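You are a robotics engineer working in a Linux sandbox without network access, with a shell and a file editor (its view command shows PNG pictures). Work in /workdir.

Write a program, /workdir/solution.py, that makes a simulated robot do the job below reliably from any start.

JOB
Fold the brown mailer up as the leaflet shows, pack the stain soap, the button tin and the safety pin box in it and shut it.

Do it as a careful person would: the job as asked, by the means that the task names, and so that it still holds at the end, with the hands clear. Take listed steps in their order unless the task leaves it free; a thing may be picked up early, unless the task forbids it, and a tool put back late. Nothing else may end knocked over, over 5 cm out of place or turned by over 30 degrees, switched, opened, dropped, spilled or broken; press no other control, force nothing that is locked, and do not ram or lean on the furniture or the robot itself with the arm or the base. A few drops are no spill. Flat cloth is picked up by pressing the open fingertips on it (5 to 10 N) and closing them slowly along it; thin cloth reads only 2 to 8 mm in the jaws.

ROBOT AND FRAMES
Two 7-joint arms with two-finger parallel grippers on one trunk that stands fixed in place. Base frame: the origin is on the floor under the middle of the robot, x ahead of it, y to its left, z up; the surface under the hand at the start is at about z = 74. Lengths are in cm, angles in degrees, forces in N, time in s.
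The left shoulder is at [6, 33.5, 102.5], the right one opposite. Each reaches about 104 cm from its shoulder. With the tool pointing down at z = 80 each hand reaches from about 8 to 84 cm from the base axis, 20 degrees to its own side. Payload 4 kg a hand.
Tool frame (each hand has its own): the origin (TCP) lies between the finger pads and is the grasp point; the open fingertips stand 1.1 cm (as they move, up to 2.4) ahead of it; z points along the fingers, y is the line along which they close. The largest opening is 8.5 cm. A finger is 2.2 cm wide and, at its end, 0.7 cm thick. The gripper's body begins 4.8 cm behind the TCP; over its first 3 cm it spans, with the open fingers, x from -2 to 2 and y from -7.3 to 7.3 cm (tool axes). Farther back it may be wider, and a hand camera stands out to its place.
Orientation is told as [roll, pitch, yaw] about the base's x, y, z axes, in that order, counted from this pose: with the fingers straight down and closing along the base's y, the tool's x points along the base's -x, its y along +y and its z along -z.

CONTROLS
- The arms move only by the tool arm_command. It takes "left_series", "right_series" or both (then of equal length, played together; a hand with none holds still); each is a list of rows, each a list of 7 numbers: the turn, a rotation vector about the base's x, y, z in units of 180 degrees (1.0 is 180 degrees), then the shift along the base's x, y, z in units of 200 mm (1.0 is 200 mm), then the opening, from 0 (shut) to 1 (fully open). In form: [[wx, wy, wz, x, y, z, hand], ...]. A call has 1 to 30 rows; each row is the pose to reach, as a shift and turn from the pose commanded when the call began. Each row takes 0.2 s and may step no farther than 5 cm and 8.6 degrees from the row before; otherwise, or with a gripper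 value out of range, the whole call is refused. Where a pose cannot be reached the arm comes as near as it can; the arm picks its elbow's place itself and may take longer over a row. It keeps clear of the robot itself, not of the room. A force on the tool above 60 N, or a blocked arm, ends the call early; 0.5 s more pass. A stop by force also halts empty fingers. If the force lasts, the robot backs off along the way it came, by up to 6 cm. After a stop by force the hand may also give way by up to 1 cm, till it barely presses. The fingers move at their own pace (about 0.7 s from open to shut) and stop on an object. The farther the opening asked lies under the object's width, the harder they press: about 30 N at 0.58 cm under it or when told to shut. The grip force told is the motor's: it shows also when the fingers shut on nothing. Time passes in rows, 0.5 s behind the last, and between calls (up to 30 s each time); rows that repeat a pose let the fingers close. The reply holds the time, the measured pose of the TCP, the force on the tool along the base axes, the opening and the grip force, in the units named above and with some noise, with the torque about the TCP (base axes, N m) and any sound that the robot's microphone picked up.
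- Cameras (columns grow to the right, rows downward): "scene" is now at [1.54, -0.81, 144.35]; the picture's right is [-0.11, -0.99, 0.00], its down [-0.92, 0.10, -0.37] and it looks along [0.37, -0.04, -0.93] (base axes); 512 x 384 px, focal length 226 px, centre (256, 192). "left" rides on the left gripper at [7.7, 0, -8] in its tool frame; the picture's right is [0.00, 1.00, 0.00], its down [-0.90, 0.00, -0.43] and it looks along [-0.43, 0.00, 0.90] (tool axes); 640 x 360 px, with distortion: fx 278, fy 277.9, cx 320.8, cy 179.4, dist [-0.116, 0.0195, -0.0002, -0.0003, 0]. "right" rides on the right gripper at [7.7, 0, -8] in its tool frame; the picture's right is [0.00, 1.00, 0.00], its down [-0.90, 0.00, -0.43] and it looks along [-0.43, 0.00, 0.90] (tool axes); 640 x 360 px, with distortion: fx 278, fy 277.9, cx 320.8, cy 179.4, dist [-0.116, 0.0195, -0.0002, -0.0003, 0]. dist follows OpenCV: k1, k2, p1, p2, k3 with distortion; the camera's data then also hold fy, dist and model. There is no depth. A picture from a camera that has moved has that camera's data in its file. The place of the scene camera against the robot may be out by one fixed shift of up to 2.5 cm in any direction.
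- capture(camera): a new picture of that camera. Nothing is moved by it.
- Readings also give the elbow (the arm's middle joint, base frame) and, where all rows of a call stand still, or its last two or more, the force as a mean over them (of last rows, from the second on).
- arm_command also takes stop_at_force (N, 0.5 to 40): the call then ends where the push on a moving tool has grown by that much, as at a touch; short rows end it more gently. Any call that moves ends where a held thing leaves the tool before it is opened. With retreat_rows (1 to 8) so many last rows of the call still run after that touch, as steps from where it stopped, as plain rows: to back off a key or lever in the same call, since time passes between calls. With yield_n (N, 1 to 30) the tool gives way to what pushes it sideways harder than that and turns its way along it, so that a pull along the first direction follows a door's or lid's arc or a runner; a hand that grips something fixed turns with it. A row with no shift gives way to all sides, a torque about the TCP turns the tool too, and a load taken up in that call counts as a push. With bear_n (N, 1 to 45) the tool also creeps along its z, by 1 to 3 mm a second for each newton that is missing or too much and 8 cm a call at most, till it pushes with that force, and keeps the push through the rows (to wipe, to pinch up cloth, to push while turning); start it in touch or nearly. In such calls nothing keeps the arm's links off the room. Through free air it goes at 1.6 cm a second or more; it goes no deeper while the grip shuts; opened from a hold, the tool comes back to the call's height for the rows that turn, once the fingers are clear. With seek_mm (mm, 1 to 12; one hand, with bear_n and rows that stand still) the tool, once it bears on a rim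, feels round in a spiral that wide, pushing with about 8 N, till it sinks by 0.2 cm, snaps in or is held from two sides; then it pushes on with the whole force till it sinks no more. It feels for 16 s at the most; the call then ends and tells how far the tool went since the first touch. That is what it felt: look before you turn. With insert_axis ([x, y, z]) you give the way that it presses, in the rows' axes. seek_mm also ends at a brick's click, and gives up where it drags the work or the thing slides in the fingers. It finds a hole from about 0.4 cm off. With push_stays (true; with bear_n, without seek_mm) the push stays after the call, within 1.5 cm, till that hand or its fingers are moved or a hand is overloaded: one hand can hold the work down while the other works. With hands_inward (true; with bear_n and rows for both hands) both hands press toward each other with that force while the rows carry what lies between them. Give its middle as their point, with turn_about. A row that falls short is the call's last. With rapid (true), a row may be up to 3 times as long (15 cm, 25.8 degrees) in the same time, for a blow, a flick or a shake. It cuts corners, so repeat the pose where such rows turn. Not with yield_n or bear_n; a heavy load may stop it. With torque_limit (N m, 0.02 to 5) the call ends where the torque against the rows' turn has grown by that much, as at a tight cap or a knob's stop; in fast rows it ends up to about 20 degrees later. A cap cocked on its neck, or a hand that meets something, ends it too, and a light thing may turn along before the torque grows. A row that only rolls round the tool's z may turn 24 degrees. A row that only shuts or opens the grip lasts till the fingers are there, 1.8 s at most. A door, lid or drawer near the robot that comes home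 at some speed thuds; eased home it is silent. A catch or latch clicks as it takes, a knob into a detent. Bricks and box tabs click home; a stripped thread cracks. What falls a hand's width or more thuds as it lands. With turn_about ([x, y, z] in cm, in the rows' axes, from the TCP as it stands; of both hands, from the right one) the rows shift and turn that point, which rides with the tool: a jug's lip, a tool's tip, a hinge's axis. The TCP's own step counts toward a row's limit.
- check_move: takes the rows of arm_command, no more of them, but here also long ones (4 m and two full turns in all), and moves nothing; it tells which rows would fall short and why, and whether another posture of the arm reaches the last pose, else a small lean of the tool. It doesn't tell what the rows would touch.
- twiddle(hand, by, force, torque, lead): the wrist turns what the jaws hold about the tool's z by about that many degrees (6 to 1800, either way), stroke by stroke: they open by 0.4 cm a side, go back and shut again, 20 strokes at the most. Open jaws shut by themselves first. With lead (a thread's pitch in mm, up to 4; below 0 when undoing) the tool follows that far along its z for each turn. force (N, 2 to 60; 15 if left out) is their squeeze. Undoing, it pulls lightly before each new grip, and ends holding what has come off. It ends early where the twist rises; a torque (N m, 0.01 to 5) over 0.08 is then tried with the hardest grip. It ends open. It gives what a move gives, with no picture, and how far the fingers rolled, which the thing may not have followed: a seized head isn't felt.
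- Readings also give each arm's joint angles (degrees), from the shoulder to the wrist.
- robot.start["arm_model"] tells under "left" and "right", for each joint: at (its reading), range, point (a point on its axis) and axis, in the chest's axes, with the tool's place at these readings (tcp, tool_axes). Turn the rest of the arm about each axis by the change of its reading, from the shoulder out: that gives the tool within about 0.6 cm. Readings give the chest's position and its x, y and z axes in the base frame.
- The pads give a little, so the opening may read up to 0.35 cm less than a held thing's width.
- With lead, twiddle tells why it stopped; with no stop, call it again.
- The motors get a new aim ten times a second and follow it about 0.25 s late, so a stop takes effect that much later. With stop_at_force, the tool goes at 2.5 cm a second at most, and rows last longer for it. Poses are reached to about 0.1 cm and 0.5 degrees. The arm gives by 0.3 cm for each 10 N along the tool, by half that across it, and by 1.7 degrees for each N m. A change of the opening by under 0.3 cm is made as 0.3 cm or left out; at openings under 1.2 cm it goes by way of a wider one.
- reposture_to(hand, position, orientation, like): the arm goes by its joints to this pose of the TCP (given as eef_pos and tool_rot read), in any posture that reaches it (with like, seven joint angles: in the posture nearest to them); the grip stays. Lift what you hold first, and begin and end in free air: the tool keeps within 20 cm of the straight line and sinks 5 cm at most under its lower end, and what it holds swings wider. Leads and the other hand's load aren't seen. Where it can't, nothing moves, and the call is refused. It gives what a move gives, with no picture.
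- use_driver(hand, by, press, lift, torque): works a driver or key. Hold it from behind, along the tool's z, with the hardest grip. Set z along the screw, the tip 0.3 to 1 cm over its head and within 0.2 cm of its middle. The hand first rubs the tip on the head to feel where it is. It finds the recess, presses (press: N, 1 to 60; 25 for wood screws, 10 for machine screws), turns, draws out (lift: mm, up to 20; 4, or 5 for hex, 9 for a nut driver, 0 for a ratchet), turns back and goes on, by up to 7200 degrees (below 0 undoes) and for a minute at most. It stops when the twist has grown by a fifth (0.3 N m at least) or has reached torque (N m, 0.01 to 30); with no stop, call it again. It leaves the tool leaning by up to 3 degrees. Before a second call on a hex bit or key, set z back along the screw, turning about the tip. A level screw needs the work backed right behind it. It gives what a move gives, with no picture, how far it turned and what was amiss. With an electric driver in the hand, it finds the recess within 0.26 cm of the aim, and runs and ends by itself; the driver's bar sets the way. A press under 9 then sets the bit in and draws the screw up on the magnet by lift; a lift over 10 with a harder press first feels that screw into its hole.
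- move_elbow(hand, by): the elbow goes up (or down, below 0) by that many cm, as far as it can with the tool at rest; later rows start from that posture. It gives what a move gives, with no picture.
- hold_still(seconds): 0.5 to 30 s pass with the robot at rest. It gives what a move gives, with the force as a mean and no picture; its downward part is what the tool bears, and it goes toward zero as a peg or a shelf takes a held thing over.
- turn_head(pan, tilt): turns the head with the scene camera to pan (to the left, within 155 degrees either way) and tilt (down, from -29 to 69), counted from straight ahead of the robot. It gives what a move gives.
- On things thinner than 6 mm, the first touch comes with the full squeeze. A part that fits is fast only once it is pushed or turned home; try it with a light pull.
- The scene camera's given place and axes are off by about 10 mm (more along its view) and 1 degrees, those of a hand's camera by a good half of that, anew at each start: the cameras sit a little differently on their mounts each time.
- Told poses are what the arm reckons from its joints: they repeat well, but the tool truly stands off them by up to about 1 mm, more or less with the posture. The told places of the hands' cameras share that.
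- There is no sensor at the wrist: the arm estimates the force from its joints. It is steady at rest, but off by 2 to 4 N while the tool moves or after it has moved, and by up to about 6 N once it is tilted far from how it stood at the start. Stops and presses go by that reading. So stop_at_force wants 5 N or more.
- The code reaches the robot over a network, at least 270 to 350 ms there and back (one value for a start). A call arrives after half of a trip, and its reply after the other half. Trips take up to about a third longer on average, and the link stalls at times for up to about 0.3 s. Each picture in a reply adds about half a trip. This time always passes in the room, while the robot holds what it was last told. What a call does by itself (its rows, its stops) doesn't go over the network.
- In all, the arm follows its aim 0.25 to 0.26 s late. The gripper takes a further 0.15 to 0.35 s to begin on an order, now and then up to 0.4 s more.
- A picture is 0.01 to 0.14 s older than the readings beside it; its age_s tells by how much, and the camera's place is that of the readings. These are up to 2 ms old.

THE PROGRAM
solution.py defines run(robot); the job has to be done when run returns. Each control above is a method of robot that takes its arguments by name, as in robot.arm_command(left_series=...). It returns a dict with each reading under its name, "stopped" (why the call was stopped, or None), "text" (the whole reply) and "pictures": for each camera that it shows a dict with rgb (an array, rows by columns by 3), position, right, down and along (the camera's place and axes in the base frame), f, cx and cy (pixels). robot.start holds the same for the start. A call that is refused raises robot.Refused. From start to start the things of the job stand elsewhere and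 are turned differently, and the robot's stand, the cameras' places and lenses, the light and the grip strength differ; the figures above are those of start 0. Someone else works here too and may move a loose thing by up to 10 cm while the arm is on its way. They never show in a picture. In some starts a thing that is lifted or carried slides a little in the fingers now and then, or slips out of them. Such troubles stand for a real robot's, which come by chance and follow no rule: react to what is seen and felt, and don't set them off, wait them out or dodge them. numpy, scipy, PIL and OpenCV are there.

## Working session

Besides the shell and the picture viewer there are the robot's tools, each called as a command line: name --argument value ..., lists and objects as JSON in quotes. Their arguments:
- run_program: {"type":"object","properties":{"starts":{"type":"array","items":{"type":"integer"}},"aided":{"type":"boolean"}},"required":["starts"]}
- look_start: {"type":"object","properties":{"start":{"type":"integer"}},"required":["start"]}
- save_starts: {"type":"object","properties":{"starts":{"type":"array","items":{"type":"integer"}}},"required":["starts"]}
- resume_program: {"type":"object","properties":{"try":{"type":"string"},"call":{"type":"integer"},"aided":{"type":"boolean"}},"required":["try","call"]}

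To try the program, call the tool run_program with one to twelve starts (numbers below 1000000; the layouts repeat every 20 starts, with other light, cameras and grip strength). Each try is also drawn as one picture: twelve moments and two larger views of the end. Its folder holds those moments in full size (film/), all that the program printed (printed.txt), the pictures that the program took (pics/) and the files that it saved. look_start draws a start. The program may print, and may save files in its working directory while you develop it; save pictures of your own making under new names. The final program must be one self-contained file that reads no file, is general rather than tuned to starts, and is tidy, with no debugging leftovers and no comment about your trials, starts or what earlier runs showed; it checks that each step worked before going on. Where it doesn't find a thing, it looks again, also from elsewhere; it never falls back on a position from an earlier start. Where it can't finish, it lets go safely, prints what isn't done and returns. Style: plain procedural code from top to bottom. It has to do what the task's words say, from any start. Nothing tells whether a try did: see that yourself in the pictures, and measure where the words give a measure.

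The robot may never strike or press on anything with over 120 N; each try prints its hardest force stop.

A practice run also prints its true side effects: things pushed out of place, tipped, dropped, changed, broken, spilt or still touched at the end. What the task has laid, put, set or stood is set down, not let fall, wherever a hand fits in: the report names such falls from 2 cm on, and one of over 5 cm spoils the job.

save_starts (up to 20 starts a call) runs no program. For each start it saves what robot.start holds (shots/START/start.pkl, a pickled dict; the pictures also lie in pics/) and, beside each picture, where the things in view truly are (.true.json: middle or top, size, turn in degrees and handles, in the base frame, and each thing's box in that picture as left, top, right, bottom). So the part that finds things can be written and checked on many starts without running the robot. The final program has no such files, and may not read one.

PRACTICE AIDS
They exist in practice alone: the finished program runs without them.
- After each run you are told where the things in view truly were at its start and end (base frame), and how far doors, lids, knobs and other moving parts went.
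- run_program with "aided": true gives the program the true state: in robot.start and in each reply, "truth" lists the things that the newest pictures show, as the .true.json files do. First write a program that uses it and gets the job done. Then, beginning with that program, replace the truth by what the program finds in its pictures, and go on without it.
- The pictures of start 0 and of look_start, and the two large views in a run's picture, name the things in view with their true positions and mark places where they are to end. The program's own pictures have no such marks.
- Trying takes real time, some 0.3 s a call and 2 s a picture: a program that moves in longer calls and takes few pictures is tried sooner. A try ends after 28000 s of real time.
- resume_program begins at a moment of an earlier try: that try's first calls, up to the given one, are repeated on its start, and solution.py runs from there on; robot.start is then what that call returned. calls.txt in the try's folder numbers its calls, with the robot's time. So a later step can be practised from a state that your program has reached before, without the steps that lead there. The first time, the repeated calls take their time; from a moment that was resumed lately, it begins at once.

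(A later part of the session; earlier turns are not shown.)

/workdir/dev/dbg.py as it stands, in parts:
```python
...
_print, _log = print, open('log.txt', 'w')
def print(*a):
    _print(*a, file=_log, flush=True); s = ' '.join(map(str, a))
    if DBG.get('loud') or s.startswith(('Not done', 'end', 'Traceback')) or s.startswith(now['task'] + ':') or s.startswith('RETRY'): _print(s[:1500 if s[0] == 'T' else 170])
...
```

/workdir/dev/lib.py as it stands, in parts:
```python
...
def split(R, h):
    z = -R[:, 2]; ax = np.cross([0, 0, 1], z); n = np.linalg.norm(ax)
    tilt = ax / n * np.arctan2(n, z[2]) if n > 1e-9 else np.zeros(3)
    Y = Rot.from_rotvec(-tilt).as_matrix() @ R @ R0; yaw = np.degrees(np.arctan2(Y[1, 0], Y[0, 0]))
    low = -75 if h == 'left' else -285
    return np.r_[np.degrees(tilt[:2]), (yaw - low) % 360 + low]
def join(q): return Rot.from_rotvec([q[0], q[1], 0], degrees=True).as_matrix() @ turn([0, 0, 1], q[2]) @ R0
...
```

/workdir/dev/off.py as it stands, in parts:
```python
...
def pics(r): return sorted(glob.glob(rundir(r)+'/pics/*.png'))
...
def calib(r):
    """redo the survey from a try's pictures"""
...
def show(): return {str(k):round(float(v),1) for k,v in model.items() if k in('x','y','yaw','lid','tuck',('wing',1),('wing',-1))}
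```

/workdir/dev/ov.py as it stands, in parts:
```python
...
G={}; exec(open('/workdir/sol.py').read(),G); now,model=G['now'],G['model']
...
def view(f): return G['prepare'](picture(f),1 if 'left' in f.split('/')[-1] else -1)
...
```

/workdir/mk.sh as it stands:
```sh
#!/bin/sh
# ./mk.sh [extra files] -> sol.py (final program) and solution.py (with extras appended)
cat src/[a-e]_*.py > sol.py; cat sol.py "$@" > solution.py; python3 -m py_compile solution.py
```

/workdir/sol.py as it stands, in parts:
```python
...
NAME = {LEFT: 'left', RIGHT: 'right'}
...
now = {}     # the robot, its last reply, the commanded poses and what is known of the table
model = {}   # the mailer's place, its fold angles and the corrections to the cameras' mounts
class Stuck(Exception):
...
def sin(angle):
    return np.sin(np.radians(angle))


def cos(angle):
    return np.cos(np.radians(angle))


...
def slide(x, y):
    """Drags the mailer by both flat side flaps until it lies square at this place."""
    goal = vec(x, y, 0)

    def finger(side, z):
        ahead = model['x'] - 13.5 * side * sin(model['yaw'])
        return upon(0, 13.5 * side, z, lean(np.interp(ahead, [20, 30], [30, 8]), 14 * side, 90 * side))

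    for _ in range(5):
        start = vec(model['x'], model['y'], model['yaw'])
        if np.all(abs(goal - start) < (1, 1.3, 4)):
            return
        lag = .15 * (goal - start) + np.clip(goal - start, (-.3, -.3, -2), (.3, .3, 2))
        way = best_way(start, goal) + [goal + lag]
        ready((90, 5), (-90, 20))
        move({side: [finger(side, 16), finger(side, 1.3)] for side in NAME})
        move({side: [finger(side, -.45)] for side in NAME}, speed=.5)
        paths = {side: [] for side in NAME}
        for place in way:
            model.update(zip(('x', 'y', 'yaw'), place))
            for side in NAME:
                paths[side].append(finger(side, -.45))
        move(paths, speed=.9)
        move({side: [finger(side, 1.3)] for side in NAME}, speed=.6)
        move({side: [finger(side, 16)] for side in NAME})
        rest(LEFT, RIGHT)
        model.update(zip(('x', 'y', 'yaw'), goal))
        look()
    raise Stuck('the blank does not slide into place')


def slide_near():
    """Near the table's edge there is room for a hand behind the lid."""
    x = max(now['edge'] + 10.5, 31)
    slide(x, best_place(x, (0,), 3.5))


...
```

View /workdir/v/in.png

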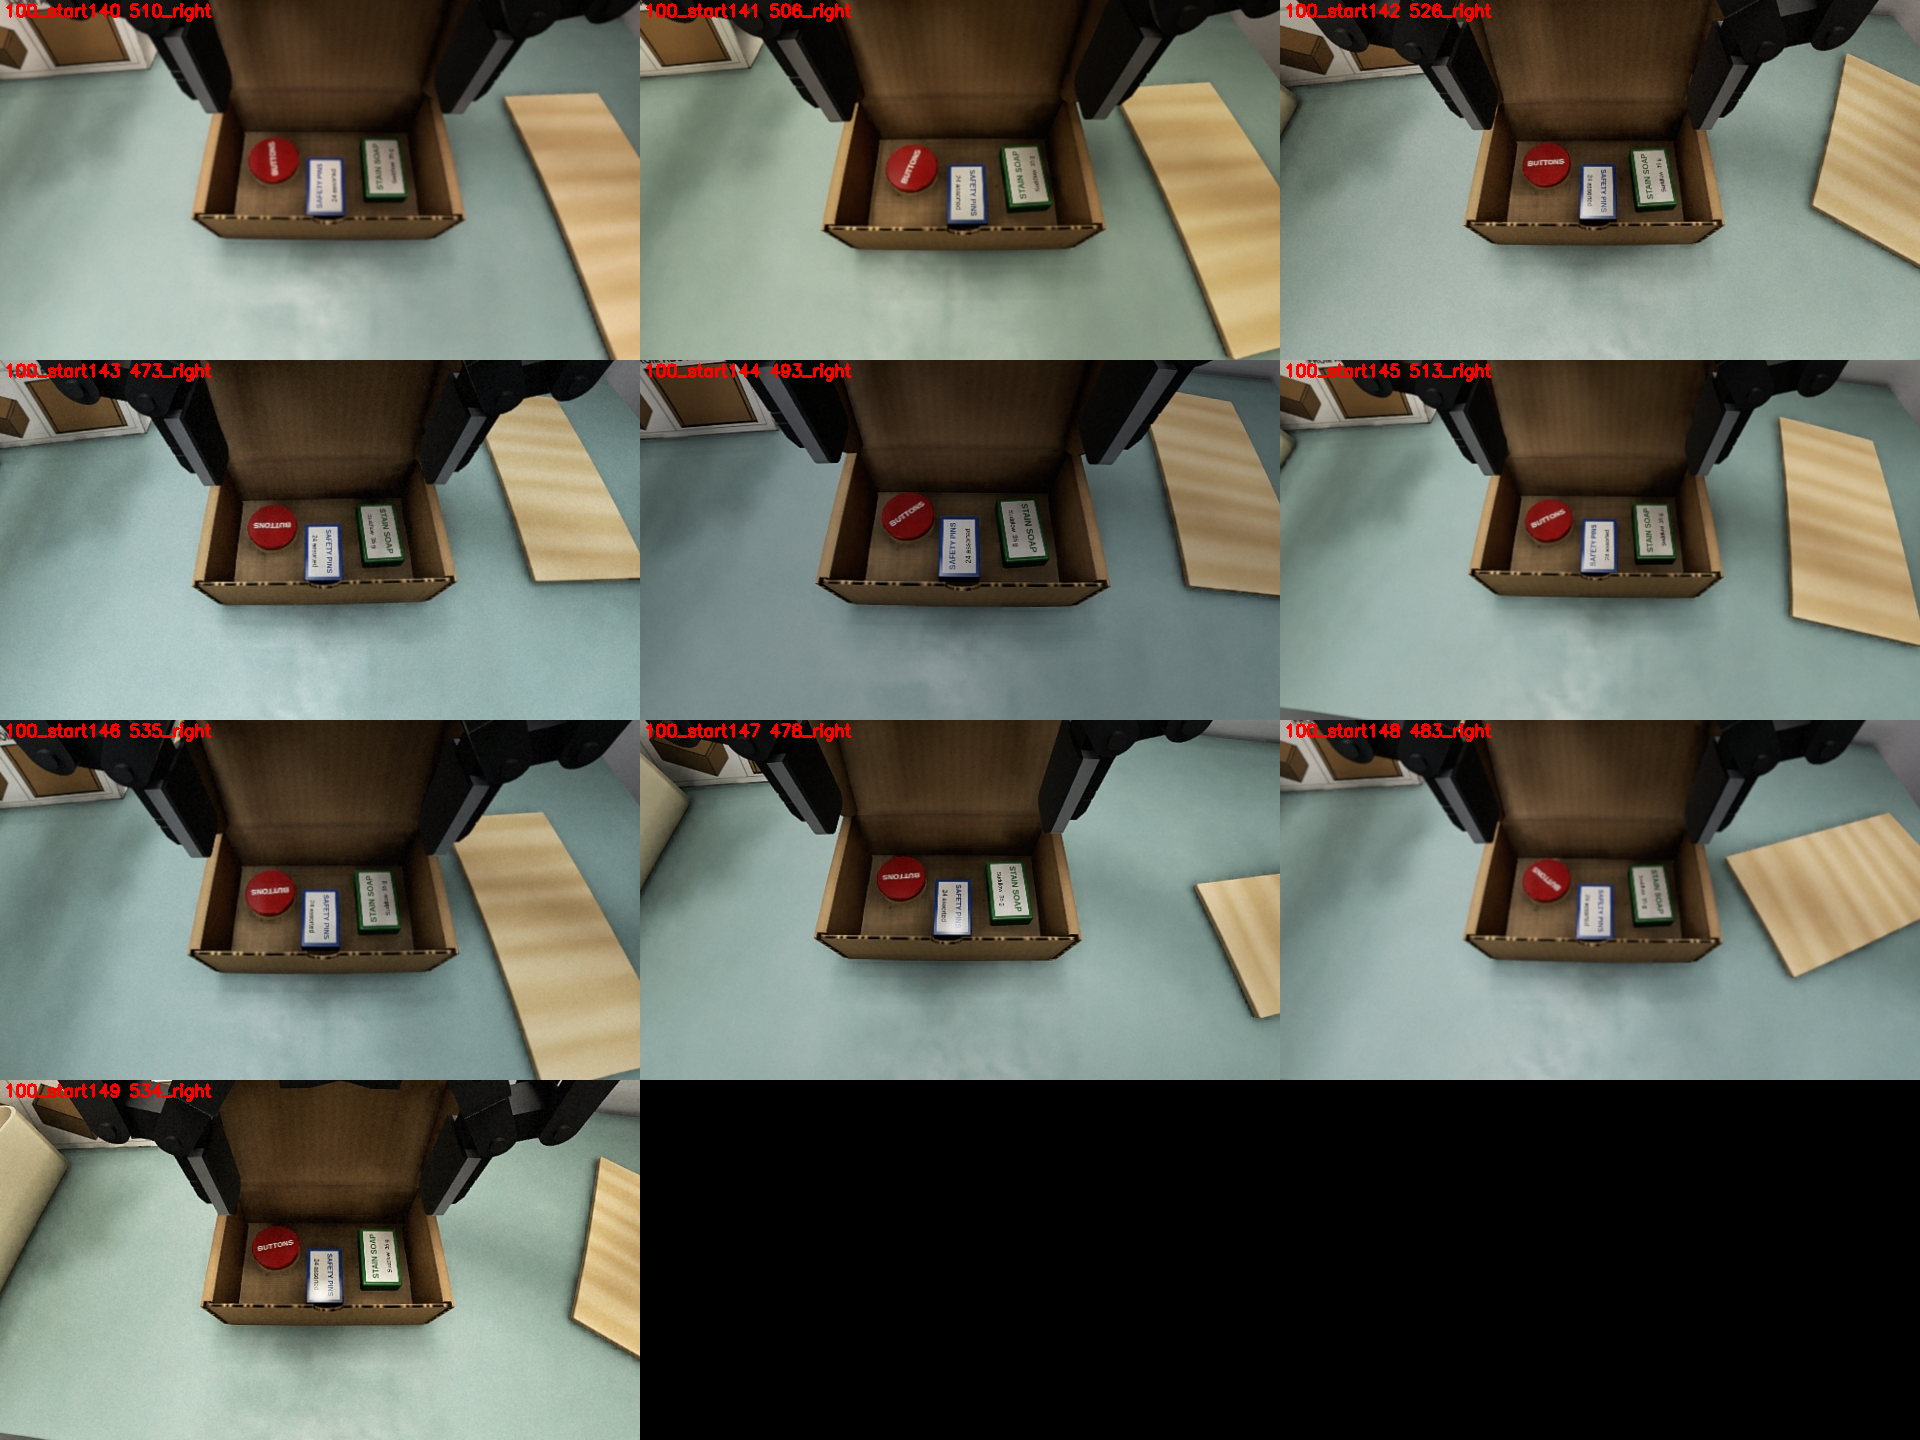

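View /workdir/v/end.png

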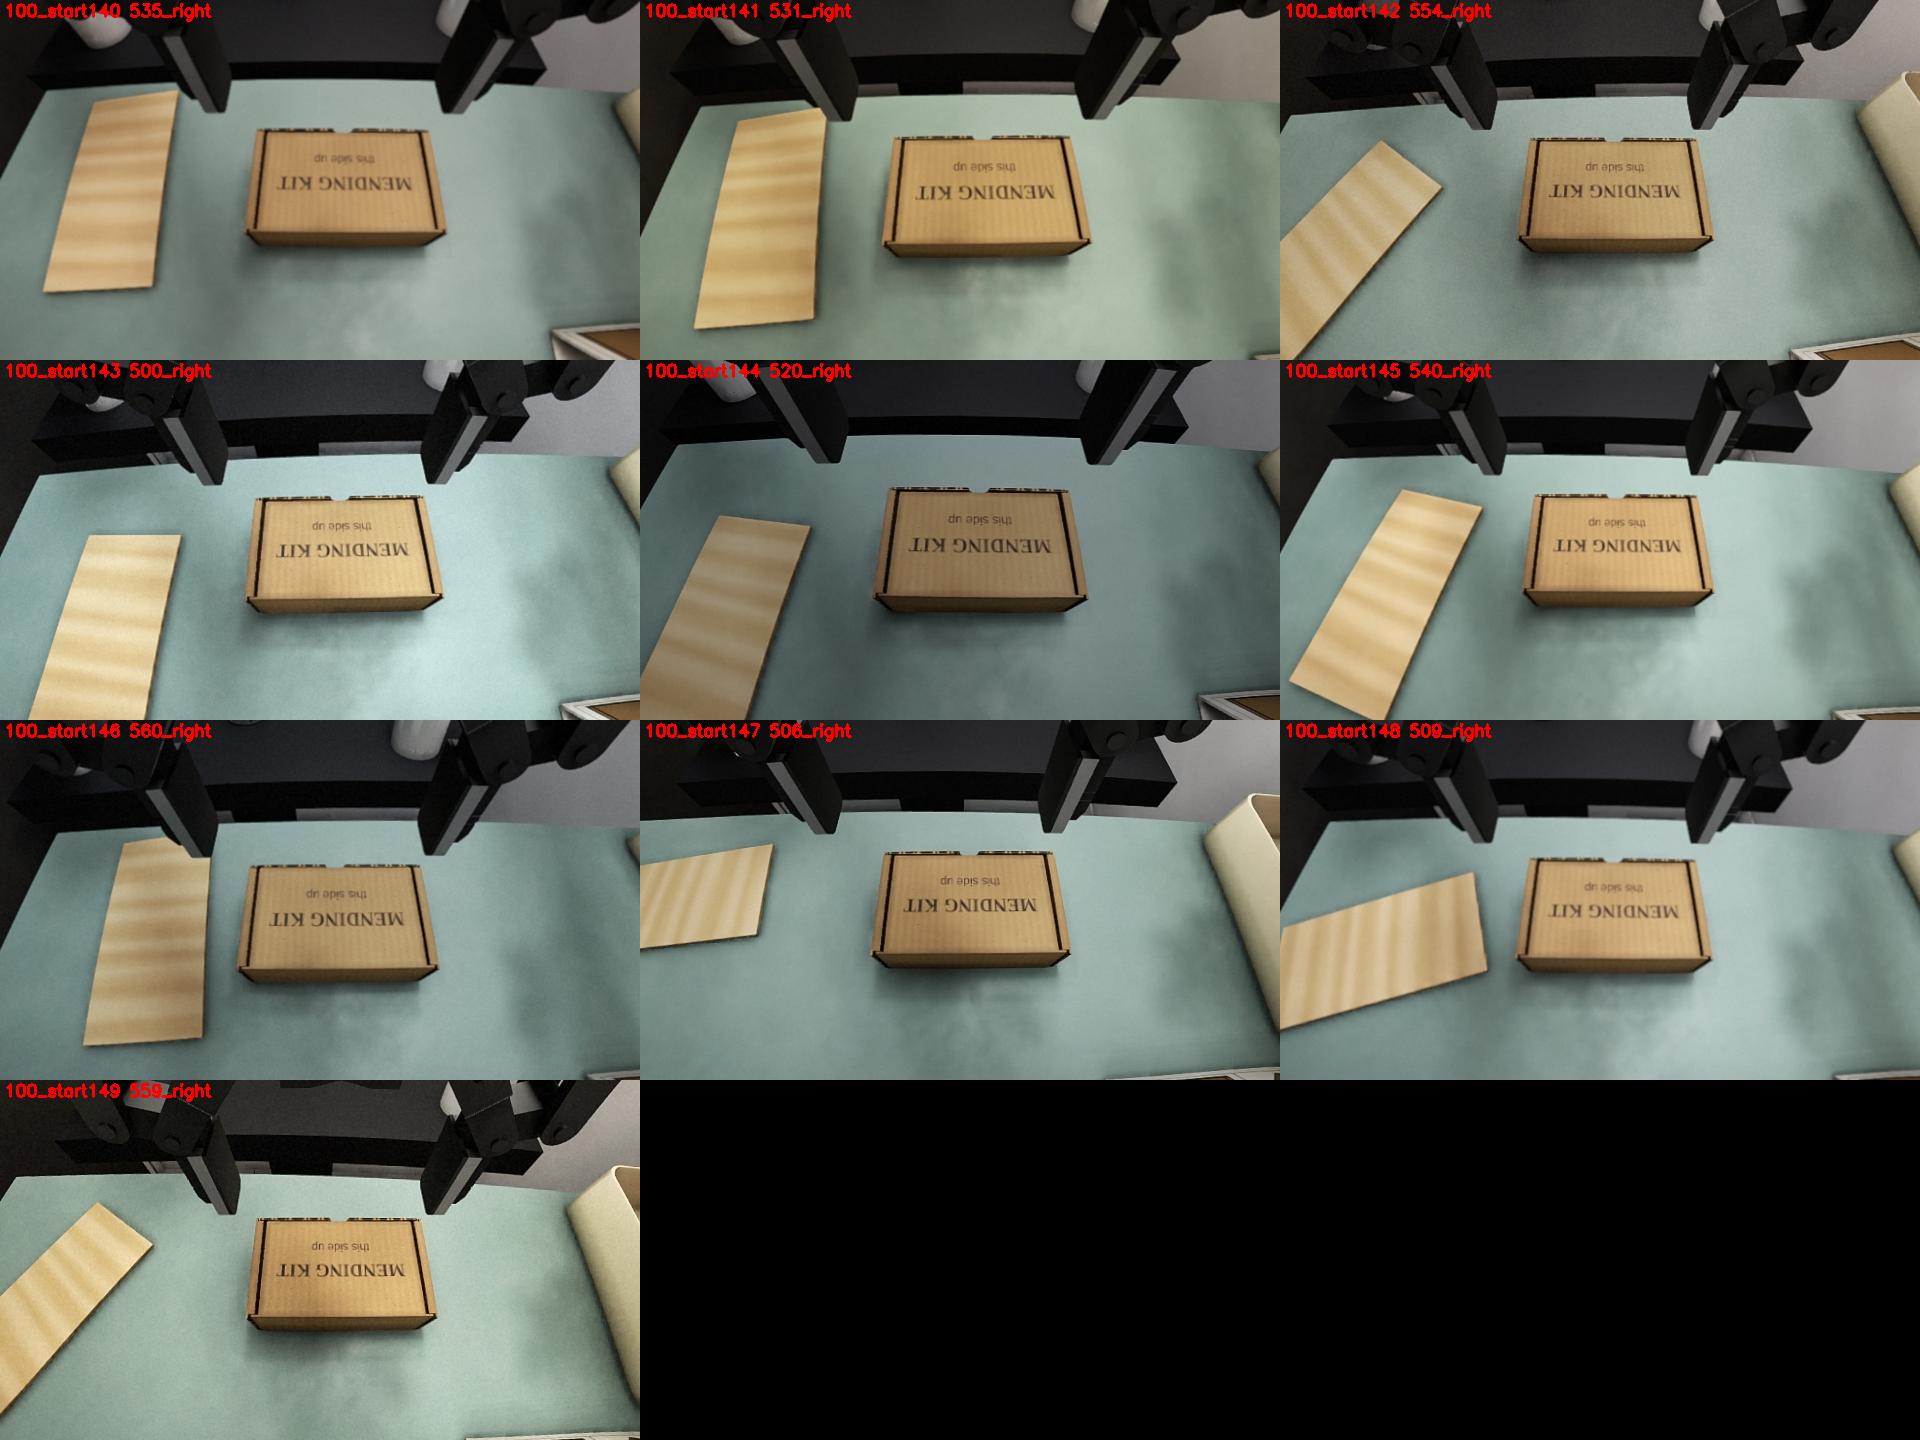

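```bash
cd /workdir/dev; cat > t149.py <<'EOF'
from off import *
import sys
def trace(r,n):
    calib(r); print(r,show())
    fs=[f for f in pics(r) if '/000_' not in f][8:8+2*n]
    now['creases']=('back','lid')
    for a,b in zip(fs[::2],fs[1::2]):
        ok=G['locate']([view(a),view(b)]); print(' ',a.split('/')[-1],ok,show(),round(model['back']))
trace('100_start149',7)
trace('100_start141',4)
EOF
python3 t149.py; cd ..; for r in runs/098_* runs/100_*; do echo -n "$r: "; ls $r/pics | grep _left.png | sed -n 6,11p | cut -c1-3 | tr '\n' ' '; echo; done
```

```text
100_start149 {'lid': 0.0, 'tuck': 0.0, "('wing', 1)": 0.0, "('wing', -1)": 0.0, 'x': 39.8, 'y': 9.1, 'yaw': -16.3}
  044_left.png True {'lid': -1.3, 'tuck': 0.0, "('wing', 1)": 0.0, "('wing', -1)": 0.0, 'x': 37.0, 'y': 10.2, 'yaw': -6.8} 1
  056_left.png True {'lid': -0.7, 'tuck': 0.0, "('wing', 1)": 0.0, "('wing', -1)": 0.0, 'x': 36.6, 'y': 10.0, 'yaw': -5.2} 1
  068_left.png True {'lid': -0.8, 'tuck': 0.0, "('wing', 1)": 0.0, "('wing', -1)": 0.0, 'x': 36.5, 'y': 10.1, 'yaw': -4.7} 1
  079_left.png True {'lid': -0.7, 'tuck': 0.0, "('wing', 1)": 0.0, "('wing', -1)": 0.0, 'x': 36.4, 'y': 10.0, 'yaw': -4.1} 1
  091_left.png True {'lid': -0.8, 'tuck': 0.0, "('wing', 1)": 0.0, "('wing', -1)": 0.0, 'x': 36.2, 'y': 10.1, 'yaw': -3.0} 1
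  099_left.png True {'lid': -0.8, 'tuck': 0.0, "('wing', 1)": 0.0, "('wing', -1)": 0.0, 'x': 36.1, 'y': 10.0, 'yaw': -3.0} 1
  142_left.png True {'lid': 19.0, 'tuck': 0.0, "('wing', 1)": 0.0, "('wing', -1)": 0.0, 'x': 36.4, 'y': 10.2, 'yaw': -3.3} 30
100_start141 {'lid': 0.0, 'tuck': 0.0, "('wing', 1)": 0.0, "('wing', -1)": 0.0, 'x': 36.4, 'y': 20.7, 'yaw': -15.1}
  043_left.png True {'lid': 1.4, 'tuck': 0.0, "('wing', 1)": 0.0, "('wing', -1)": 0.0, 'x': 35.1, 'y': 15.9, 'yaw': 0.6} -1
  085_left.png True {'lid': 15.5, 'tuck': 0.0, "('wing', 1)": 0.0, "('wing', -1)": 0.0, 'x': 34.8, 'y': 16.1, 'yaw': 1.5} -1
  113_left.png True {'lid': 24.1, 'tuck': 0.0, "('wing', 1)": 0.0, "('wing', -1)": 0.0, 'x': 34.8, 'y': 16.1, 'yaw': 1.6} 30
  132_left.png False {'lid': 24.1, 'tuck': 0.0, "('wing', 1)": 0.0, "('wing', -1)": 0.0, 'x': 34.8, 'y': 16.1, 'yaw': 1.6} 30
runs/098_start130: 043 092 113 136 147 166 
runs/098_start131: 040 055 102 121 145 156 
runs/098_start132: 041 093 114 137 148 167 
runs/098_start133: 041 055 105 124 146 157 
runs/098_start134: 044 096 117 140 151 170 
runs/098_start135: 044 096 114 135 146 165 
runs/098_start136: 041 056 104 114 136 158 
runs/098_start137: 043 092 103 121 143 154 
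runs/098_start138: 041 088 106 129 140 159 
runs/098_start139: 043 092 112 134 145 164 
runs/100_start140: 043 057 103 113 131 154 
runs/100_start141: 043 085 113 132 153 164 
runs/100_start142: 045 057 103 121 143 154 
runs/100_start143: 077 099 121 132 151 177 
runs/100_start144: 041 091 110 132 143 162 
runs/100_start145: 041 092 113 136 147 166 
runs/100_start146: 043 057 106 127 150 161 
runs/100_start147: 045 092 110 134 145 164 
runs/100_start148: 078 100 123 135 153 179 
runs/100_start149: 044 056 068 079 091 099 
```

```bash
cd /workdir/dev; cat > tslide.py <<'EOF'
from off import *
import sys,pickle
from multiprocessing import Pool
vec=G['vec']
def one(r):
    calib(r); s=vec(model['x'],model['y'],model['yaw'])
    fs=[f for f in pics(r) if '/000_' not in f]
    n=int(fs[8].split('/')[-1][:3])
    if n>50: return r,None
    views=[view(f) for f in fs[:8]]; G['map_table'](views)
    x=max(now['edge']+10.5,31); goal=vec(x,G['best_place'](x,(0,),3.5 if r>'099' else 2.5),0)
    now['creases']=('back','lid'); model.update(zip(('x','y','yaw'),goal))
    G['locate']([view(fs[8]),view(fs[9])]); e=vec(model['x'],model['y'],model['yaw'])
    cmd=(goal-s)*1.15+np.clip(goal-s,(-.3,-.3,-2),(.3,.3,2))
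    def f(p,side): return vec(p[0]-13.5*side*np.sin(np.radians(p[2])),p[1]+13.5*side*np.cos(np.radians(p[2])))
    return r,' '.join(f"{'L' if h>0 else 'R'} cmd {np.round(f(s+cmd,h)-f(s,h),1)} got {np.round(f(e,h)-f(s,h),1)}" for h in (1,-1))
rs=sorted(x.split('/')[-1] for k in ('089','090','098','100') for x in glob.glob(f'/workdir/runs/{k}_*'))
rs.sort(key=lambda r:int(r.split('start')[1])%20)
with Pool(6) as p:
    for r,o in p.map(one,rs): print(r,o)
EOF
OMP_NUM_THREADS=1 python3 tslide.py
```

```text
089_start80 L cmd [-10.6   2.3] got [-7.1  2.4] R cmd [ 3.9 -0.3] got [ 3.5 -0.3]
100_start140 L cmd [-10.7   3.4] got [-6.2  3.2] R cmd [3.9 0.8] got [3.3 0.5]
089_start81 L cmd [-6.2 -6.6] got [-5.1 -5.7] R cmd [ 3.  -7.5] got [ 2.5 -6.6]
100_start141 L cmd [-6.1 -5.2] got [-4.9 -4.3] R cmd [ 2.9 -6.1] got [ 2.4 -5.2]
089_start82 L cmd [-20.    0.5] got [-14.    1.7] R cmd [-5.3 -2.1] got [-3.9 -1. ]
100_start142 L cmd [-20.    2.3] got [-14.2   3.4] R cmd [-5.3 -0.3] got [-3.6  0.7]
089_start83 None
100_start143 None
089_start84 L cmd [-12.   -4.8] got [-8.6 -3.5] R cmd [-9.8 -4.8] got [-7.2 -3.5]
100_start144 L cmd [-11.7  -3.6] got [-9.2 -2.8] R cmd [-10.1  -3.6] got [-8.1 -2.8]
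089_start85 L cmd [-8.8  5.3] got [-6.4  4.8] R cmd [4.1 3.4] got [2.6 2.8]
100_start145 L cmd [-9.   6.9] got [-7.2  6.2] R cmd [4.1 4.9] got [3.2 4.1]
089_start86 L cmd [-18.8   3.5] got [-9.2  3. ] R cmd [-2.5  0.1] got [-2.2  0.3]
100_start146 L cmd [-18.6   4.7] got [-12.1   4.7] R cmd [-1.9  1.2] got [-1.8  1.3]
089_start87 L cmd [-10.9   7.7] got [-7.4  6.8] R cmd [2.  5.8] got [1.1 4.8]
100_start147 L cmd [-10.8   7.9] got [-7.3  7. ] R cmd [2.  5.9] got [1.1 5. ]
089_start88 None
100_start148 None
089_start89 L cmd [-10.3   2. ] got [-6.2  1.8] R cmd [-0.7  1. ] got [-0.5  0.8]
100_start149 L cmd [-10.4   1.8] got [-5.   1.5] R cmd [-0.7  0.8] got [-0.6  0.6]
090_start90 L cmd [-18.9  -6.3] got [-13.8  -3.9] R cmd [ -1.3 -10.3] got [-1.8 -8. ]
098_start130 L cmd [-18.8  -6.6] got [-15.2  -4.8] R cmd [ -1.3 -10.5] got [-1.7 -8.9]
090_start91 L cmd [-5.6 -3.6] got [-4.3 -3.6] R cmd [-20.3  -6.2] got [-15.5  -6.3]
098_start131 L cmd [-6.1 -4.2] got [-4.4 -4.3] R cmd [-21.2  -6.9] got [-15.3  -7.1]
090_start92 L cmd [ 3.8 -2.8] got [ 3.  -2.1] R cmd [-1.1 -3. ] got [-0.8 -2.4]
098_start132 L cmd [ 3.5 -2.9] got [ 2.6 -2.4] R cmd [-0.9 -3.1] got [-0.6 -2.6]
090_start93 L cmd [-7.2 -4.3] got [-5.7 -3.6] R cmd [-11.7  -4.4] got [-9.1 -3.8]
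098_start133 L cmd [-8.1 -9.5] got [-6.4 -7. ] R cmd [-12.3  -9.6] got [-8.2 -7.1]
090_start94 L cmd [ -1.  -12.3] got [ -0.3 -10. ] R cmd [ -3.8 -12.3] got [ -2.6 -10.1]
098_start134 L cmd [ -1.8 -11.8] got [ -1.5 -10. ] R cmd [ -3.3 -11.8] got [ -2.6 -10. ]
090_start95 L cmd [-3.8 -3.5] got [-3.1 -3. ] R cmd [-2.2 -3.5] got [-1.8 -3. ]
098_start135 L cmd [-3.8 -3.6] got [-2.9 -2.9] R cmd [-2.3 -3.6] got [-1.9 -2.9]
090_start96 L cmd [4.4 0.4] got [3.2 0.5] R cmd [-12.   -2.9] got [-6.8 -2.8]
098_start136 L cmd [ 4.3 -0.2] got [ 3.8 -0.2] R cmd [-12.1  -3.6] got [-5.8 -3.5]
090_start97 L cmd [-13.2  -2. ] got [-8.9 -1.1] R cmd [-0.9 -3.8] got [-0.9 -2.9]
098_start137 L cmd [-13.2  -2.6] got [-9.1 -1.6] R cmd [-1.  -4.3] got [-1.1 -3.4]
090_start98 L cmd [-17.  -11.8] got [-13.8  -9.2] R cmd [ -4.1 -13.7] got [ -4.  -11.3]
098_start138 L cmd [-16.9 -11.9] got [-13.9  -9.4] R cmd [ -3.9 -13.9] got [ -3.8 -11.5]
090_start99 L cmd [-1.3 -2.3] got [-0.9 -2. ] R cmd [ 3.3 -2.5] got [ 2.8 -2.2]
098_start139 L cmd [-1.2 -2. ] got [-0.9 -1.5] R cmd [ 2.9 -2.1] got [ 2.3 -1.7]
```

```bash
cd /workdir; cat > /tmp/e.py <<'EOF'
from dev.ed import *
sub(C,'''    """Drags the mailer by both flat side flaps until it lies square at this place."""
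''','''    """Drags the mailer by both flat side flaps until it lies square at this place.

    A finger that the blank turns about presses lightly, so that the other one does not slip.
    """
''')
sub(C,'''            model.update(zip(('x', 'y', 'yaw'), place))
            for side in NAME:
                paths[side].append(finger(side, -.45))
''','''            before = {side: finger(side, 0)[0] for side in NAME}
            model.update(zip(('x', 'y', 'yaw'), place))
            travel = {side: np.linalg.norm(finger(side, 0)[0] - before[side]) + .01 for side in NAME}
            for side in NAME:
                paths[side].append(finger(side, np.interp(travel[side] / travel[-side], [.2, .8], [0, -.45])))
''')
EOF
PYTHONPATH=. python3 /tmp/e.py
cat > dev/x2.py <<'EOF'
_lk = look
def look():
    g = vec(model['x'], model['y'], model['yaw']); _lk()
    _print('miss', vec(model['x'], model['y'], model['yaw']) - g)
def only():
    now['creases'] = 'back', 'lid'
    slide_near(); return True
def steps(): return [('slide', only)]
EOF
./mk.sh dev/dbg.py dev/x2.py
```

```text
(no output)
```

run_program --starts '[149,86,136,140]' --aided true

```text
start 149: the program ran to its end; ended at 83 s after 33 calls; force stops 0; side effects: none; picture: runs/101_start149/film.png
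truly, at the start (base frame, cm): brown mailer middle [39.8, 9.0, 74.1], turned -106.0 degrees; stain soap middle [47.1, -29.6, 75.7], turned -117.0 degrees; brown mailer inside top [40.2, 8.9, 74.3], turned -106.0 degrees; button tin middle [39.4, -25.0, 75.7], turned -121.0 degrees; safety pin box middle [54.4, -33.9, 75.7], turned -126.0 degrees; goods board middle [47.1, -29.6, 74.4], turned -121.0 degrees; brown mailer back wall middle [48.3, 6.5, 74.1], turned to -0.0 degrees (shut 90.0, open 0.0); brown mailer left back ear middle [51.3, 17.6, 74.1], turned to 0.0 degrees (shut 90.0, open 0.0); brown mailer left outer wall middle [43.2, 21.0, 74.1], turned to -0.0 degrees (shut 90.0, open 0.0); brown mailer lid middle [56.6, 4.2, 74.1], turned to -0.0 degrees (shut 90.0, open 0.0); brown mailer front wall middle [31.4, 11.4, 74.1], turned to 0.0 degrees (shut 90.0, open 0.0); brown mailer right back ear middle [44.9, -4.5, 74.1], turned to 0.0 degrees (shut 90.0, open 0.0); brown mailer left wall top middle [44.2, 24.3, 74.1], turned to 0.0 degrees (shut 90.0, open 0.0); brown mailer left lid wing middle [59.5, 14.3, 74.1], turned to 0.0 degrees (shut 90.0, open 0.0); brown mailer right outer wall middle [36.3, -3.0, 74.1], turned to -0.0 degrees (shut 90.0, open 0.0); brown mailer left front ear middle [34.6, 22.4, 74.1], turned to -0.0 degrees (shut 90.0, open 0.0)
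truly, at the end (base frame, cm): brown mailer middle [36.1, 10.2, 74.2], turned -93.0 degrees; stain soap middle [47.1, -29.6, 75.7], turned -117.0 degrees; brown mailer inside top [36.5, 10.2, 74.3], turned -93.0 degrees; button tin middle [39.4, -25.0, 75.7], turned -121.0 degrees; safety pin box middle [54.4, -33.9, 75.7], turned -126.0 degrees; brown mailer left inner wall middle [37.3, 29.6, 74.2], turned to -0.0 degrees (shut 90.0, open 0.0); brown mailer right inner wall middle [35.0, -9.2, 74.2], turned to -0.0 degrees (shut 90.0, open 0.0); brown mailer left wall top middle [37.1, 26.2, 74.2], turned to 0.8 degrees (shut 90.0, open 0.0); brown mailer right wall top middle [35.2, -5.7, 74.2], turned to 0.6 degrees (shut 90.0, open 0.0); brown mailer left outer wall middle [36.9, 22.7, 74.2], turned to -0.0 degrees (shut 90.0, open 0.0); brown mailer right back ear middle [44.1, -1.8, 74.2], turned to 0.0 degrees (shut 90.0, open 0.0); brown mailer right outer wall middle [35.4, -2.3, 74.2], turned to -0.0 degrees (shut 90.0, open 0.0); brown mailer left front ear middle [28.2, 22.2, 74.2], turned to 0.0 degrees (shut 90.0, open 0.0); brown mailer left back ear middle [45.5, 21.2, 74.2], turned to 0.0 degrees (shut 90.0, open 0.0); brown mailer right lid wing middle [53.0, -1.3, 74.2], turned to 0.0 degrees (shut 90.0, open 0.0); brown mailer right front ear middle [26.8, -0.7, 74.2], turned to 0.0 degrees (shut 90.0, open 0.0)
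truly, parts that move: brown mailer back wall turns from 90 (shut) to 0 (open) degrees: -0 at the start, -0 to -0 on the way, 0 at the end; brown mailer left back ear turns from 90 (shut) to 0 (open) degrees: 0 at the start, 0 to 0 on the way, 0 at the end; brown mailer left outer wall turns from 90 (shut) to 0 (open) degrees: -0 at the start, -0.1 to -0 on the way, -0 at the end; brown mailer lid turns from 90 (shut) to 0 (open) degrees: -0 at the start, -0 to -0 on the way, -0 at the end; brown mailer front wall turns from 90 (shut) to 0 (open) degrees: 0 at the start, 0 to 0.1 on the way, 0.1 at the end; brown mailer right back ear turns from 90 (shut) to 0 (open) degrees: 0 at the start, 0 to 0 on the way, 0 at the end; brown mailer left wall top turns from 90 (shut) to 0 (open) degrees: 0 at the start, 0 to 0.8 on the way, 0.8 at the end; brown mailer left lid wing turns from 90 (shut) to 0 (open) degrees: 0 at the start, 0 to 0 on the way, 0 at the end
miss [ 0.93  0.38 -3.44]
end @33 t=82

start 86: the program ran to its end; ended at 108 s after 43 calls; force stops 0; side effects: none; picture: runs/101_start86/film.png
truly, at the start (base frame, cm): brown mailer middle [44.3, 23.7, 74.2], turned -120.0 degrees; stain soap middle [42.0, -6.6, 75.8], turned 100.0 degrees; brown mailer inside top [44.6, 23.5, 74.3], turned -120.0 degrees; button tin middle [50.9, -5.6, 75.8], turned 96.0 degrees; safety pin box middle [33.5, -7.5, 75.8], turned 91.0 degrees; brown mailer left inner wall middle [54.0, 40.5, 74.2], turned to 0.0 degrees (shut 90.0, open 0.0); brown mailer left wall top middle [52.3, 37.5, 74.2], turned to 0.0 degrees (shut 90.0, open 0.0); brown mailer left outer wall middle [50.5, 34.5, 74.2], turned to -0.0 degrees (shut 90.0, open 0.0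); goods board middle [42.0, -6.6, 74.5], turned 96.0 degrees; brown mailer left front ear middle [42.5, 38.0, 74.2], turned to -0.0 degrees (shut 90.0, open 0.0); brown mailer left back ear middle [57.5, 29.3, 74.2], turned to -0.0 degrees (shut 90.0, open 0.0); brown mailer right inner wall middle [34.5, 6.9, 74.2], turned to 0.0 degrees (shut 90.0, open 0.0); mailer leaflet middle [67.5, 64.0, 88.3], turned -90.0 degrees; brown mailer right wall top middle [36.3, 9.8, 74.2], turned to 0.0 degrees (shut 90.0, open 0.0); brown mailer right back ear middle [46.0, 9.4, 74.2], turned to -0.0 degrees (shut 90.0, open 0.0); brown mailer right outer wall middle [38.0, 12.9, 74.2], turned to 0.0 degrees (shut 90.0, open 0.0)
truly, at the end (base frame, cm): brown mailer middle [35.4, 25.9, 74.2], turned -91.0 degrees; stain soap middle [41.7, -6.1, 75.7], turned 102.0 degrees; brown mailer inside top [35.8, 25.9, 74.3], turned -91.0 degrees; button tin middle [50.6, -4.8, 75.7], turned 98.0 degrees; safety pin box middle [33.3, -7.3, 75.7], turned 93.0 degrees; brown mailer left inner wall middle [35.8, 45.3, 74.2], turned to -0.0 degrees (shut 90.0, open 0.0); brown mailer right inner wall middle [35.0, 6.5, 74.2], turned to 0.0 degrees (shut 90.0, open 0.0); brown mailer left wall top middle [35.7, 41.9, 74.2], turned to 0.7 degrees (shut 90.0, open 0.0); brown mailer right wall top middle [35.0, 9.9, 74.2], turned to 0.3 degrees (shut 90.0, open 0.0); goods board middle [41.7, -6.1, 74.4], turned 98.0 degrees; brown mailer left outer wall middle [35.6, 38.4, 74.1], turned to -0.0 degrees (shut 90.0, open 0.0); brown mailer right outer wall middle [35.1, 13.4, 74.1], turned to -0.0 degrees (shut 90.0, open 0.0); brown mailer right back ear middle [43.8, 14.2, 74.2], turned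 to 0.0 degrees (shut 90.0, open 0.0); brown mailer left back ear middle [44.3, 37.2, 74.2], turned to 0.1 degrees (shut 90.0, open 0.0); brown mailer left front ear middle [26.9, 37.6, 74.2], turned to 0.1 degrees (shut 90.0, open 0.0); brown mailer right lid wing middle [52.6, 15.0, 74.2], turned to 0.0 degrees (shut 90.0, open 0.0)
truly, parts that move: brown mailer left inner wall turns from 90 (shut) to 0 (open) degrees: 0 at the start, 0 to 0 on the way, -0 at the end; brown mailer left wall top turns from 90 (shut) to 0 (open) degrees: 0 at the start, 0 to 0.7 on the way, 0.7 at the end; brown mailer left outer wall turns from 90 (shut) to 0 (open) degrees: -0 at the start, -0.1 to -0 on the way, -0 at the end; brown mailer left front ear turns from 90 (shut) to 0 (open) degrees: -0 at the start, -0.2 to 0.1 on the way, 0.1 at the end; brown mailer left back ear turns from 90 (shut) to 0 (open) degrees: -0 at the start, -0 to 0.1 on the way, 0.1 at the end; brown mailer right inner wall turns from 90 (shut) to 0 (open) degrees: 0 at the start, 0 to 0 on the way, 0 at the end; brown mailer right wall top turns from 90 (shut) to 0 (open) degrees: 0 at the start, 0 to 0.3 on the way, 0.3 at the end; brown mailer right back ear turns from 90 (shut) to 0 (open) degrees: -0 at the start, -0 to -0 on the way, 0 at the end
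miss [ 2.3   0.4  -9.47]
miss [ 0.16 -0.11 -0.69]
end @43 t=106

start 136: the program ran to its end; ended at 104 s after 42 calls; force stops 0; side effects: none; picture: runs/101_start136/film.png
truly, at the start (base frame, cm): brown mailer middle [38.3, 17.9, 74.1], turned -60.0 degrees; stain soap middle [49.7, -17.3, 75.7], turned 83.0 degrees; brown mailer inside top [38.6, 18.1, 74.3], turned -60.0 degrees; button tin middle [58.6, -19.0, 75.7], turned 79.0 degrees; safety pin box middle [41.4, -15.7, 75.7], turned 74.0 degrees; brown mailer back wall middle [45.9, 22.3, 74.1], turned to -0.0 degrees (shut 90.0, open 0.0); brown mailer lid middle [53.4, 26.6, 74.1], turned to -0.0 degrees (shut 90.0, open 0.0); brown mailer left lid wing middle [48.1, 35.7, 74.1], turned to 0.0 degrees (shut 90.0, open 0.0); brown mailer left back ear middle [40.0, 32.1, 74.1], turned to 0.0 degrees (shut 90.0, open 0.0); brown mailer right lid wing middle [58.7, 17.5, 74.1], turned to 0.0 degrees (shut 90.0, open 0.0); brown mailer right back ear middle [51.5, 12.3, 74.1], turned to 0.0 degrees (shut 90.0, open 0.0); brown mailer tuck flap middle [60.5, 30.8, 74.1], turned to -0.0 degrees (shut 90.0, open 0.0); goods board middle [49.7, -17.3, 74.4], turned 79.0 degrees; brown mailer left outer wall middle [32.0, 28.7, 74.1], turned to -0.0 degrees (shut 90.0, open 0.0); brown mailer right outer wall middle [44.5, 7.0, 74.1], turned to -0.0 degrees (shut 90.0, open 0.0); brown mailer left wall top middle [30.3, 31.7, 74.1], turned to 0.0 degrees (shut 90.0, open 0.0)
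truly, at the end (base frame, cm): brown mailer middle [35.2, 17.7, 74.2], turned -89.0 degrees; stain soap middle [49.7, -17.3, 75.7], turned 83.0 degrees; brown mailer inside top [35.6, 17.8, 74.3], turned -89.0 degrees; button tin middle [58.6, -19.0, 75.7], turned 79.0 degrees; safety pin box middle [41.4, -15.7, 75.7], turned 74.0 degrees; brown mailer right inner wall middle [35.5, -1.7, 74.2], turned to -0.0 degrees (shut 90.0, open 0.0); brown mailer left inner wall middle [35.0, 37.2, 74.2], turned to -0.0 degrees (shut 90.0, open 0.0); brown mailer right wall top middle [35.4, 1.8, 74.2], turned to 0.7 degrees (shut 90.0, open 0.0); brown mailer left wall top middle [35.1, 33.7, 74.2], turned to 0.9 degrees (shut 90.0, open 0.0); brown mailer right outer wall middle [35.4, 5.2, 74.1], turned to -0.0 degrees (shut 90.0, open 0.0); brown mailer left outer wall middle [35.1, 30.2, 74.1], turned to -0.0 degrees (shut 90.0, open 0.0); brown mailer left back ear middle [43.8, 29.3, 74.2], turned to 0.1 degrees (shut 90.0, open 0.0); brown mailer right back ear middle [44.0, 6.3, 74.2], turned to 0.1 degrees (shut 90.0, open 0.0); brown mailer right front ear middle [26.7, 6.2, 74.2], turned to 0.1 degrees (shut 90.0, open 0.0); brown mailer left lid wing middle [52.6, 28.5, 74.2], turned to 0.0 degrees (shut 90.0, open 0.0); goods board middle [49.7, -17.3, 74.4], turned 79.0 degrees
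truly, parts that move: brown mailer back wall turns from 90 (shut) to 0 (open) degrees: -0 at the start, -0 to -0 on the way, 0 at the end; brown mailer lid turns from 90 (shut) to 0 (open) degrees: -0 at the start, -0 to -0 on the way, -0 at the end; brown mailer left lid wing turns from 90 (shut) to 0 (open) degrees: 0 at the start, 0 to 0 on the way, 0 at the end; brown mailer left back ear turns from 90 (shut) to 0 (open) degrees: 0 at the start, 0 to 0.1 on the way, 0.1 at the end; brown mailer right lid wing turns from 90 (shut) to 0 (open) degrees: 0 at the start, 0 to 0 on the way, 0 at the end; brown mailer right back ear turns from 90 (shut) to 0 (open) degrees: 0 at the start, 0 to 0.1 on the way, 0.1 at the end; brown mailer tuck flap turns from 90 (shut) to 0 (open) degrees: -0 at the start, -0 to -0 on the way, -0 at the end; brown mailer left outer wall turns from 90 (shut) to 0 (open) degrees: -0 at the start, -0.1 to -0 on the way, -0 at the end
miss [ 1.19 -0.35  7.33]
miss [0.06 0.26 0.25]
end @42 t=103

start 140: the program ran to its end; ended at 104 s after 42 calls; force stops 0; side effects: none; picture: runs/101_start140/film.png
truly, at the start (base frame, cm): brown mailer middle [33.7, 11.9, 74.1], turned -116.0 degrees; stain soap middle [37.2, -19.4, 75.7], turned -80.0 degrees; brown mailer inside top [34.1, 11.7, 74.3], turned -116.0 degrees; button tin middle [28.2, -20.4, 75.7], turned -84.0 degrees; safety pin box middle [45.6, -18.4, 75.7], turned -89.0 degrees; goods board middle [37.2, -19.4, 74.4], turned -84.0 degrees; brown mailer left back ear middle [46.5, 18.5, 74.1], turned to 0.0 degrees (shut 90.0, open 0.0); brown mailer left outer wall middle [39.2, 23.1, 74.1], turned to -0.0 degrees (shut 90.0, open 0.0); brown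 mailer back wall middle [41.7, 8.0, 74.1], turned to -0.0 degrees (shut 90.0, open 0.0); brown mailer left wall top middle [40.7, 26.3, 74.1], turned to 0.0 degrees (shut 90.0, open 0.0); brown mailer left lid wing middle [54.0, 13.7, 74.1], turned to 0.0 degrees (shut 90.0, open 0.0); brown mailer left inner wall middle [42.2, 29.4, 74.1], turned to 0.0 degrees (shut 90.0, open 0.0); brown mailer lid middle [49.4, 4.3, 74.1], turned to -0.0 degrees (shut 90.0, open 0.0); brown mailer left front ear middle [30.9, 26.0, 74.1], turned to -0.0 degrees (shut 90.0, open 0.0); brown mailer front wall middle [25.8, 15.7, 74.1], turned to 0.0 degrees (shut 90.0, open 0.0); brown mailer right lid wing middle [44.9, -5.2, 74.1], turned to 0.0 degrees (shut 90.0, open 0.0)
truly, at the end (base frame, cm): brown mailer middle [30.9, 13.3, 74.2], turned -90.0 degrees; stain soap middle [37.2, -19.4, 75.7], turned -80.0 degrees; brown mailer inside top [31.3, 13.3, 74.3], turned -90.0 degrees; button tin middle [28.2, -20.4, 75.7], turned -84.0 degrees; safety pin box middle [45.6, -18.4, 75.7], turned -89.0 degrees; brown mailer left inner wall middle [30.8, 32.7, 74.2], turned to -0.0 degrees (shut 90.0, open 0.0); brown mailer right inner wall middle [31.0, -6.1, 74.2], turned to -0.0 degrees (shut 90.0, open 0.0); brown mailer left wall top middle [30.8, 29.3, 74.2], turned to 0.9 degrees (shut 90.0, open 0.0); brown mailer right back ear middle [39.6, 1.9, 74.2], turned to 0.1 degrees (shut 90.0, open 0.0); goods board middle [37.2, -19.4, 74.4], turned -84.0 degrees; brown mailer right wall top middle [31.0, -2.7, 74.2], turned to 0.6 degrees (shut 90.0, open 0.0); brown mailer left back ear middle [39.5, 24.9, 74.2], turned to 0.1 degrees (shut 90.0, open 0.0); brown mailer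 left outer wall middle [30.8, 25.8, 74.1], turned to -0.0 degrees (shut 90.0, open 0.0); brown mailer right outer wall middle [31.0, 0.8, 74.2], turned to -0.0 degrees (shut 90.0, open 0.0); brown mailer right lid wing middle [48.5, 2.9, 74.2], turned to 0.0 degrees (shut 90.0, open 0.0); brown mailer left lid wing middle [48.3, 23.9, 74.2], turned to 0.0 degrees (shut 90.0, open 0.0)
truly, parts that move: brown mailer left back ear turns from 90 (shut) to 0 (open) degrees: 0 at the start, 0 to 0.1 on the way, 0.1 at the end; brown mailer left outer wall turns from 90 (shut) to 0 (open) degrees: -0 at the start, -0.1 to -0 on the way, -0 at the end; brown mailer back wall turns from 90 (shut) to 0 (open) degrees: -0 at the start, -0 to -0 on the way, 0 at the end; brown mailer left wall top turns from 90 (shut) to 0 (open) degrees: 0 at the start, 0 to 0.9 on the way, 0.9 at the end; brown mailer left lid wing turns from 90 (shut) to 0 (open) degrees: 0 at the start, 0 to 0 on the way, 0 at the end; brown mailer left inner wall turns from 90 (shut) to 0 (open) degrees: 0 at the start, 0 to 0 on the way, -0 at the end; brown mailer lid turns from 90 (shut) to 0 (open) degrees: -0 at the start, -0 to -0 on the way, -0 at the end; brown mailer left front ear turns from 90 (shut) to 0 (open) degrees: -0 at the start, -0 to 0.1 on the way, 0.1 at the end
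miss [ 0.82  0.31 -4.07]
miss [-0.12 -0.22  0.47]
end @42 t=103
```

```bash
cd /workdir; ./mk.sh; cmp sol.py solution.py; rm -rf src_102; cp -r src src_102; awk 'length>120' solution.py; sed -n '/^def slide(/,/^def working_x/p' solution.py
```

```text
def slide(x, y):
    """Drags the mailer by both flat side flaps until it lies square at this place.

    A finger that the blank turns about presses lightly, so that the other one does not slip.
    """
    goal = vec(x, y, 0)

    def finger(side, z):
        ahead = model['x'] - 13.5 * side * sin(model['yaw'])
        return upon(0, 13.5 * side, z, lean(np.interp(ahead, [20, 30], [30, 8]), 14 * side, 90 * side))

    for _ in range(5):
        start = vec(model['x'], model['y'], model['yaw'])
        if np.all(abs(goal - start) < (1, 1.3, 4)):
            return
        lag = .15 * (goal - start) + np.clip(goal - start, (-.3, -.3, -2), (.3, .3, 2))
        way = best_way(start, goal) + [goal + lag]
        ready((90, 5), (-90, 20))
        move({side: [finger(side, 16), finger(side, 1.3)] for side in NAME})
        move({side: [finger(side, -.45)] for side in NAME}, speed=.5)
        paths = {side: [] for side in NAME}
        for place in way:
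            before = {side: finger(side, 0)[0] for side in NAME}
            model.update(zip(('x', 'y', 'yaw'), place))
            travel = {side: np.linalg.norm(finger(side, 0)[0] - before[side]) + .01 for side in NAME}
            for side in NAME:
                paths[side].append(finger(side, np.interp(travel[side] / travel[-side], [.2, .8], [0, -.45])))
        move(paths, speed=.9)
        move({side: [finger(side, 1.3)] for side in NAME}, speed=.6)
        move({side: [finger(side, 16)] for side in NAME})
        rest(LEFT, RIGHT)
        model.update(zip(('x', 'y', 'yaw'), goal))
        look()
    raise Stuck('the blank does not slide into place')


def slide_near():
    """Near the table's edge there is room for a hand behind the lid."""
    x = max(now['edge'] + 10.5, 31)
    slide(x, best_place(x, (0,), 3.5))


def working_x():
```

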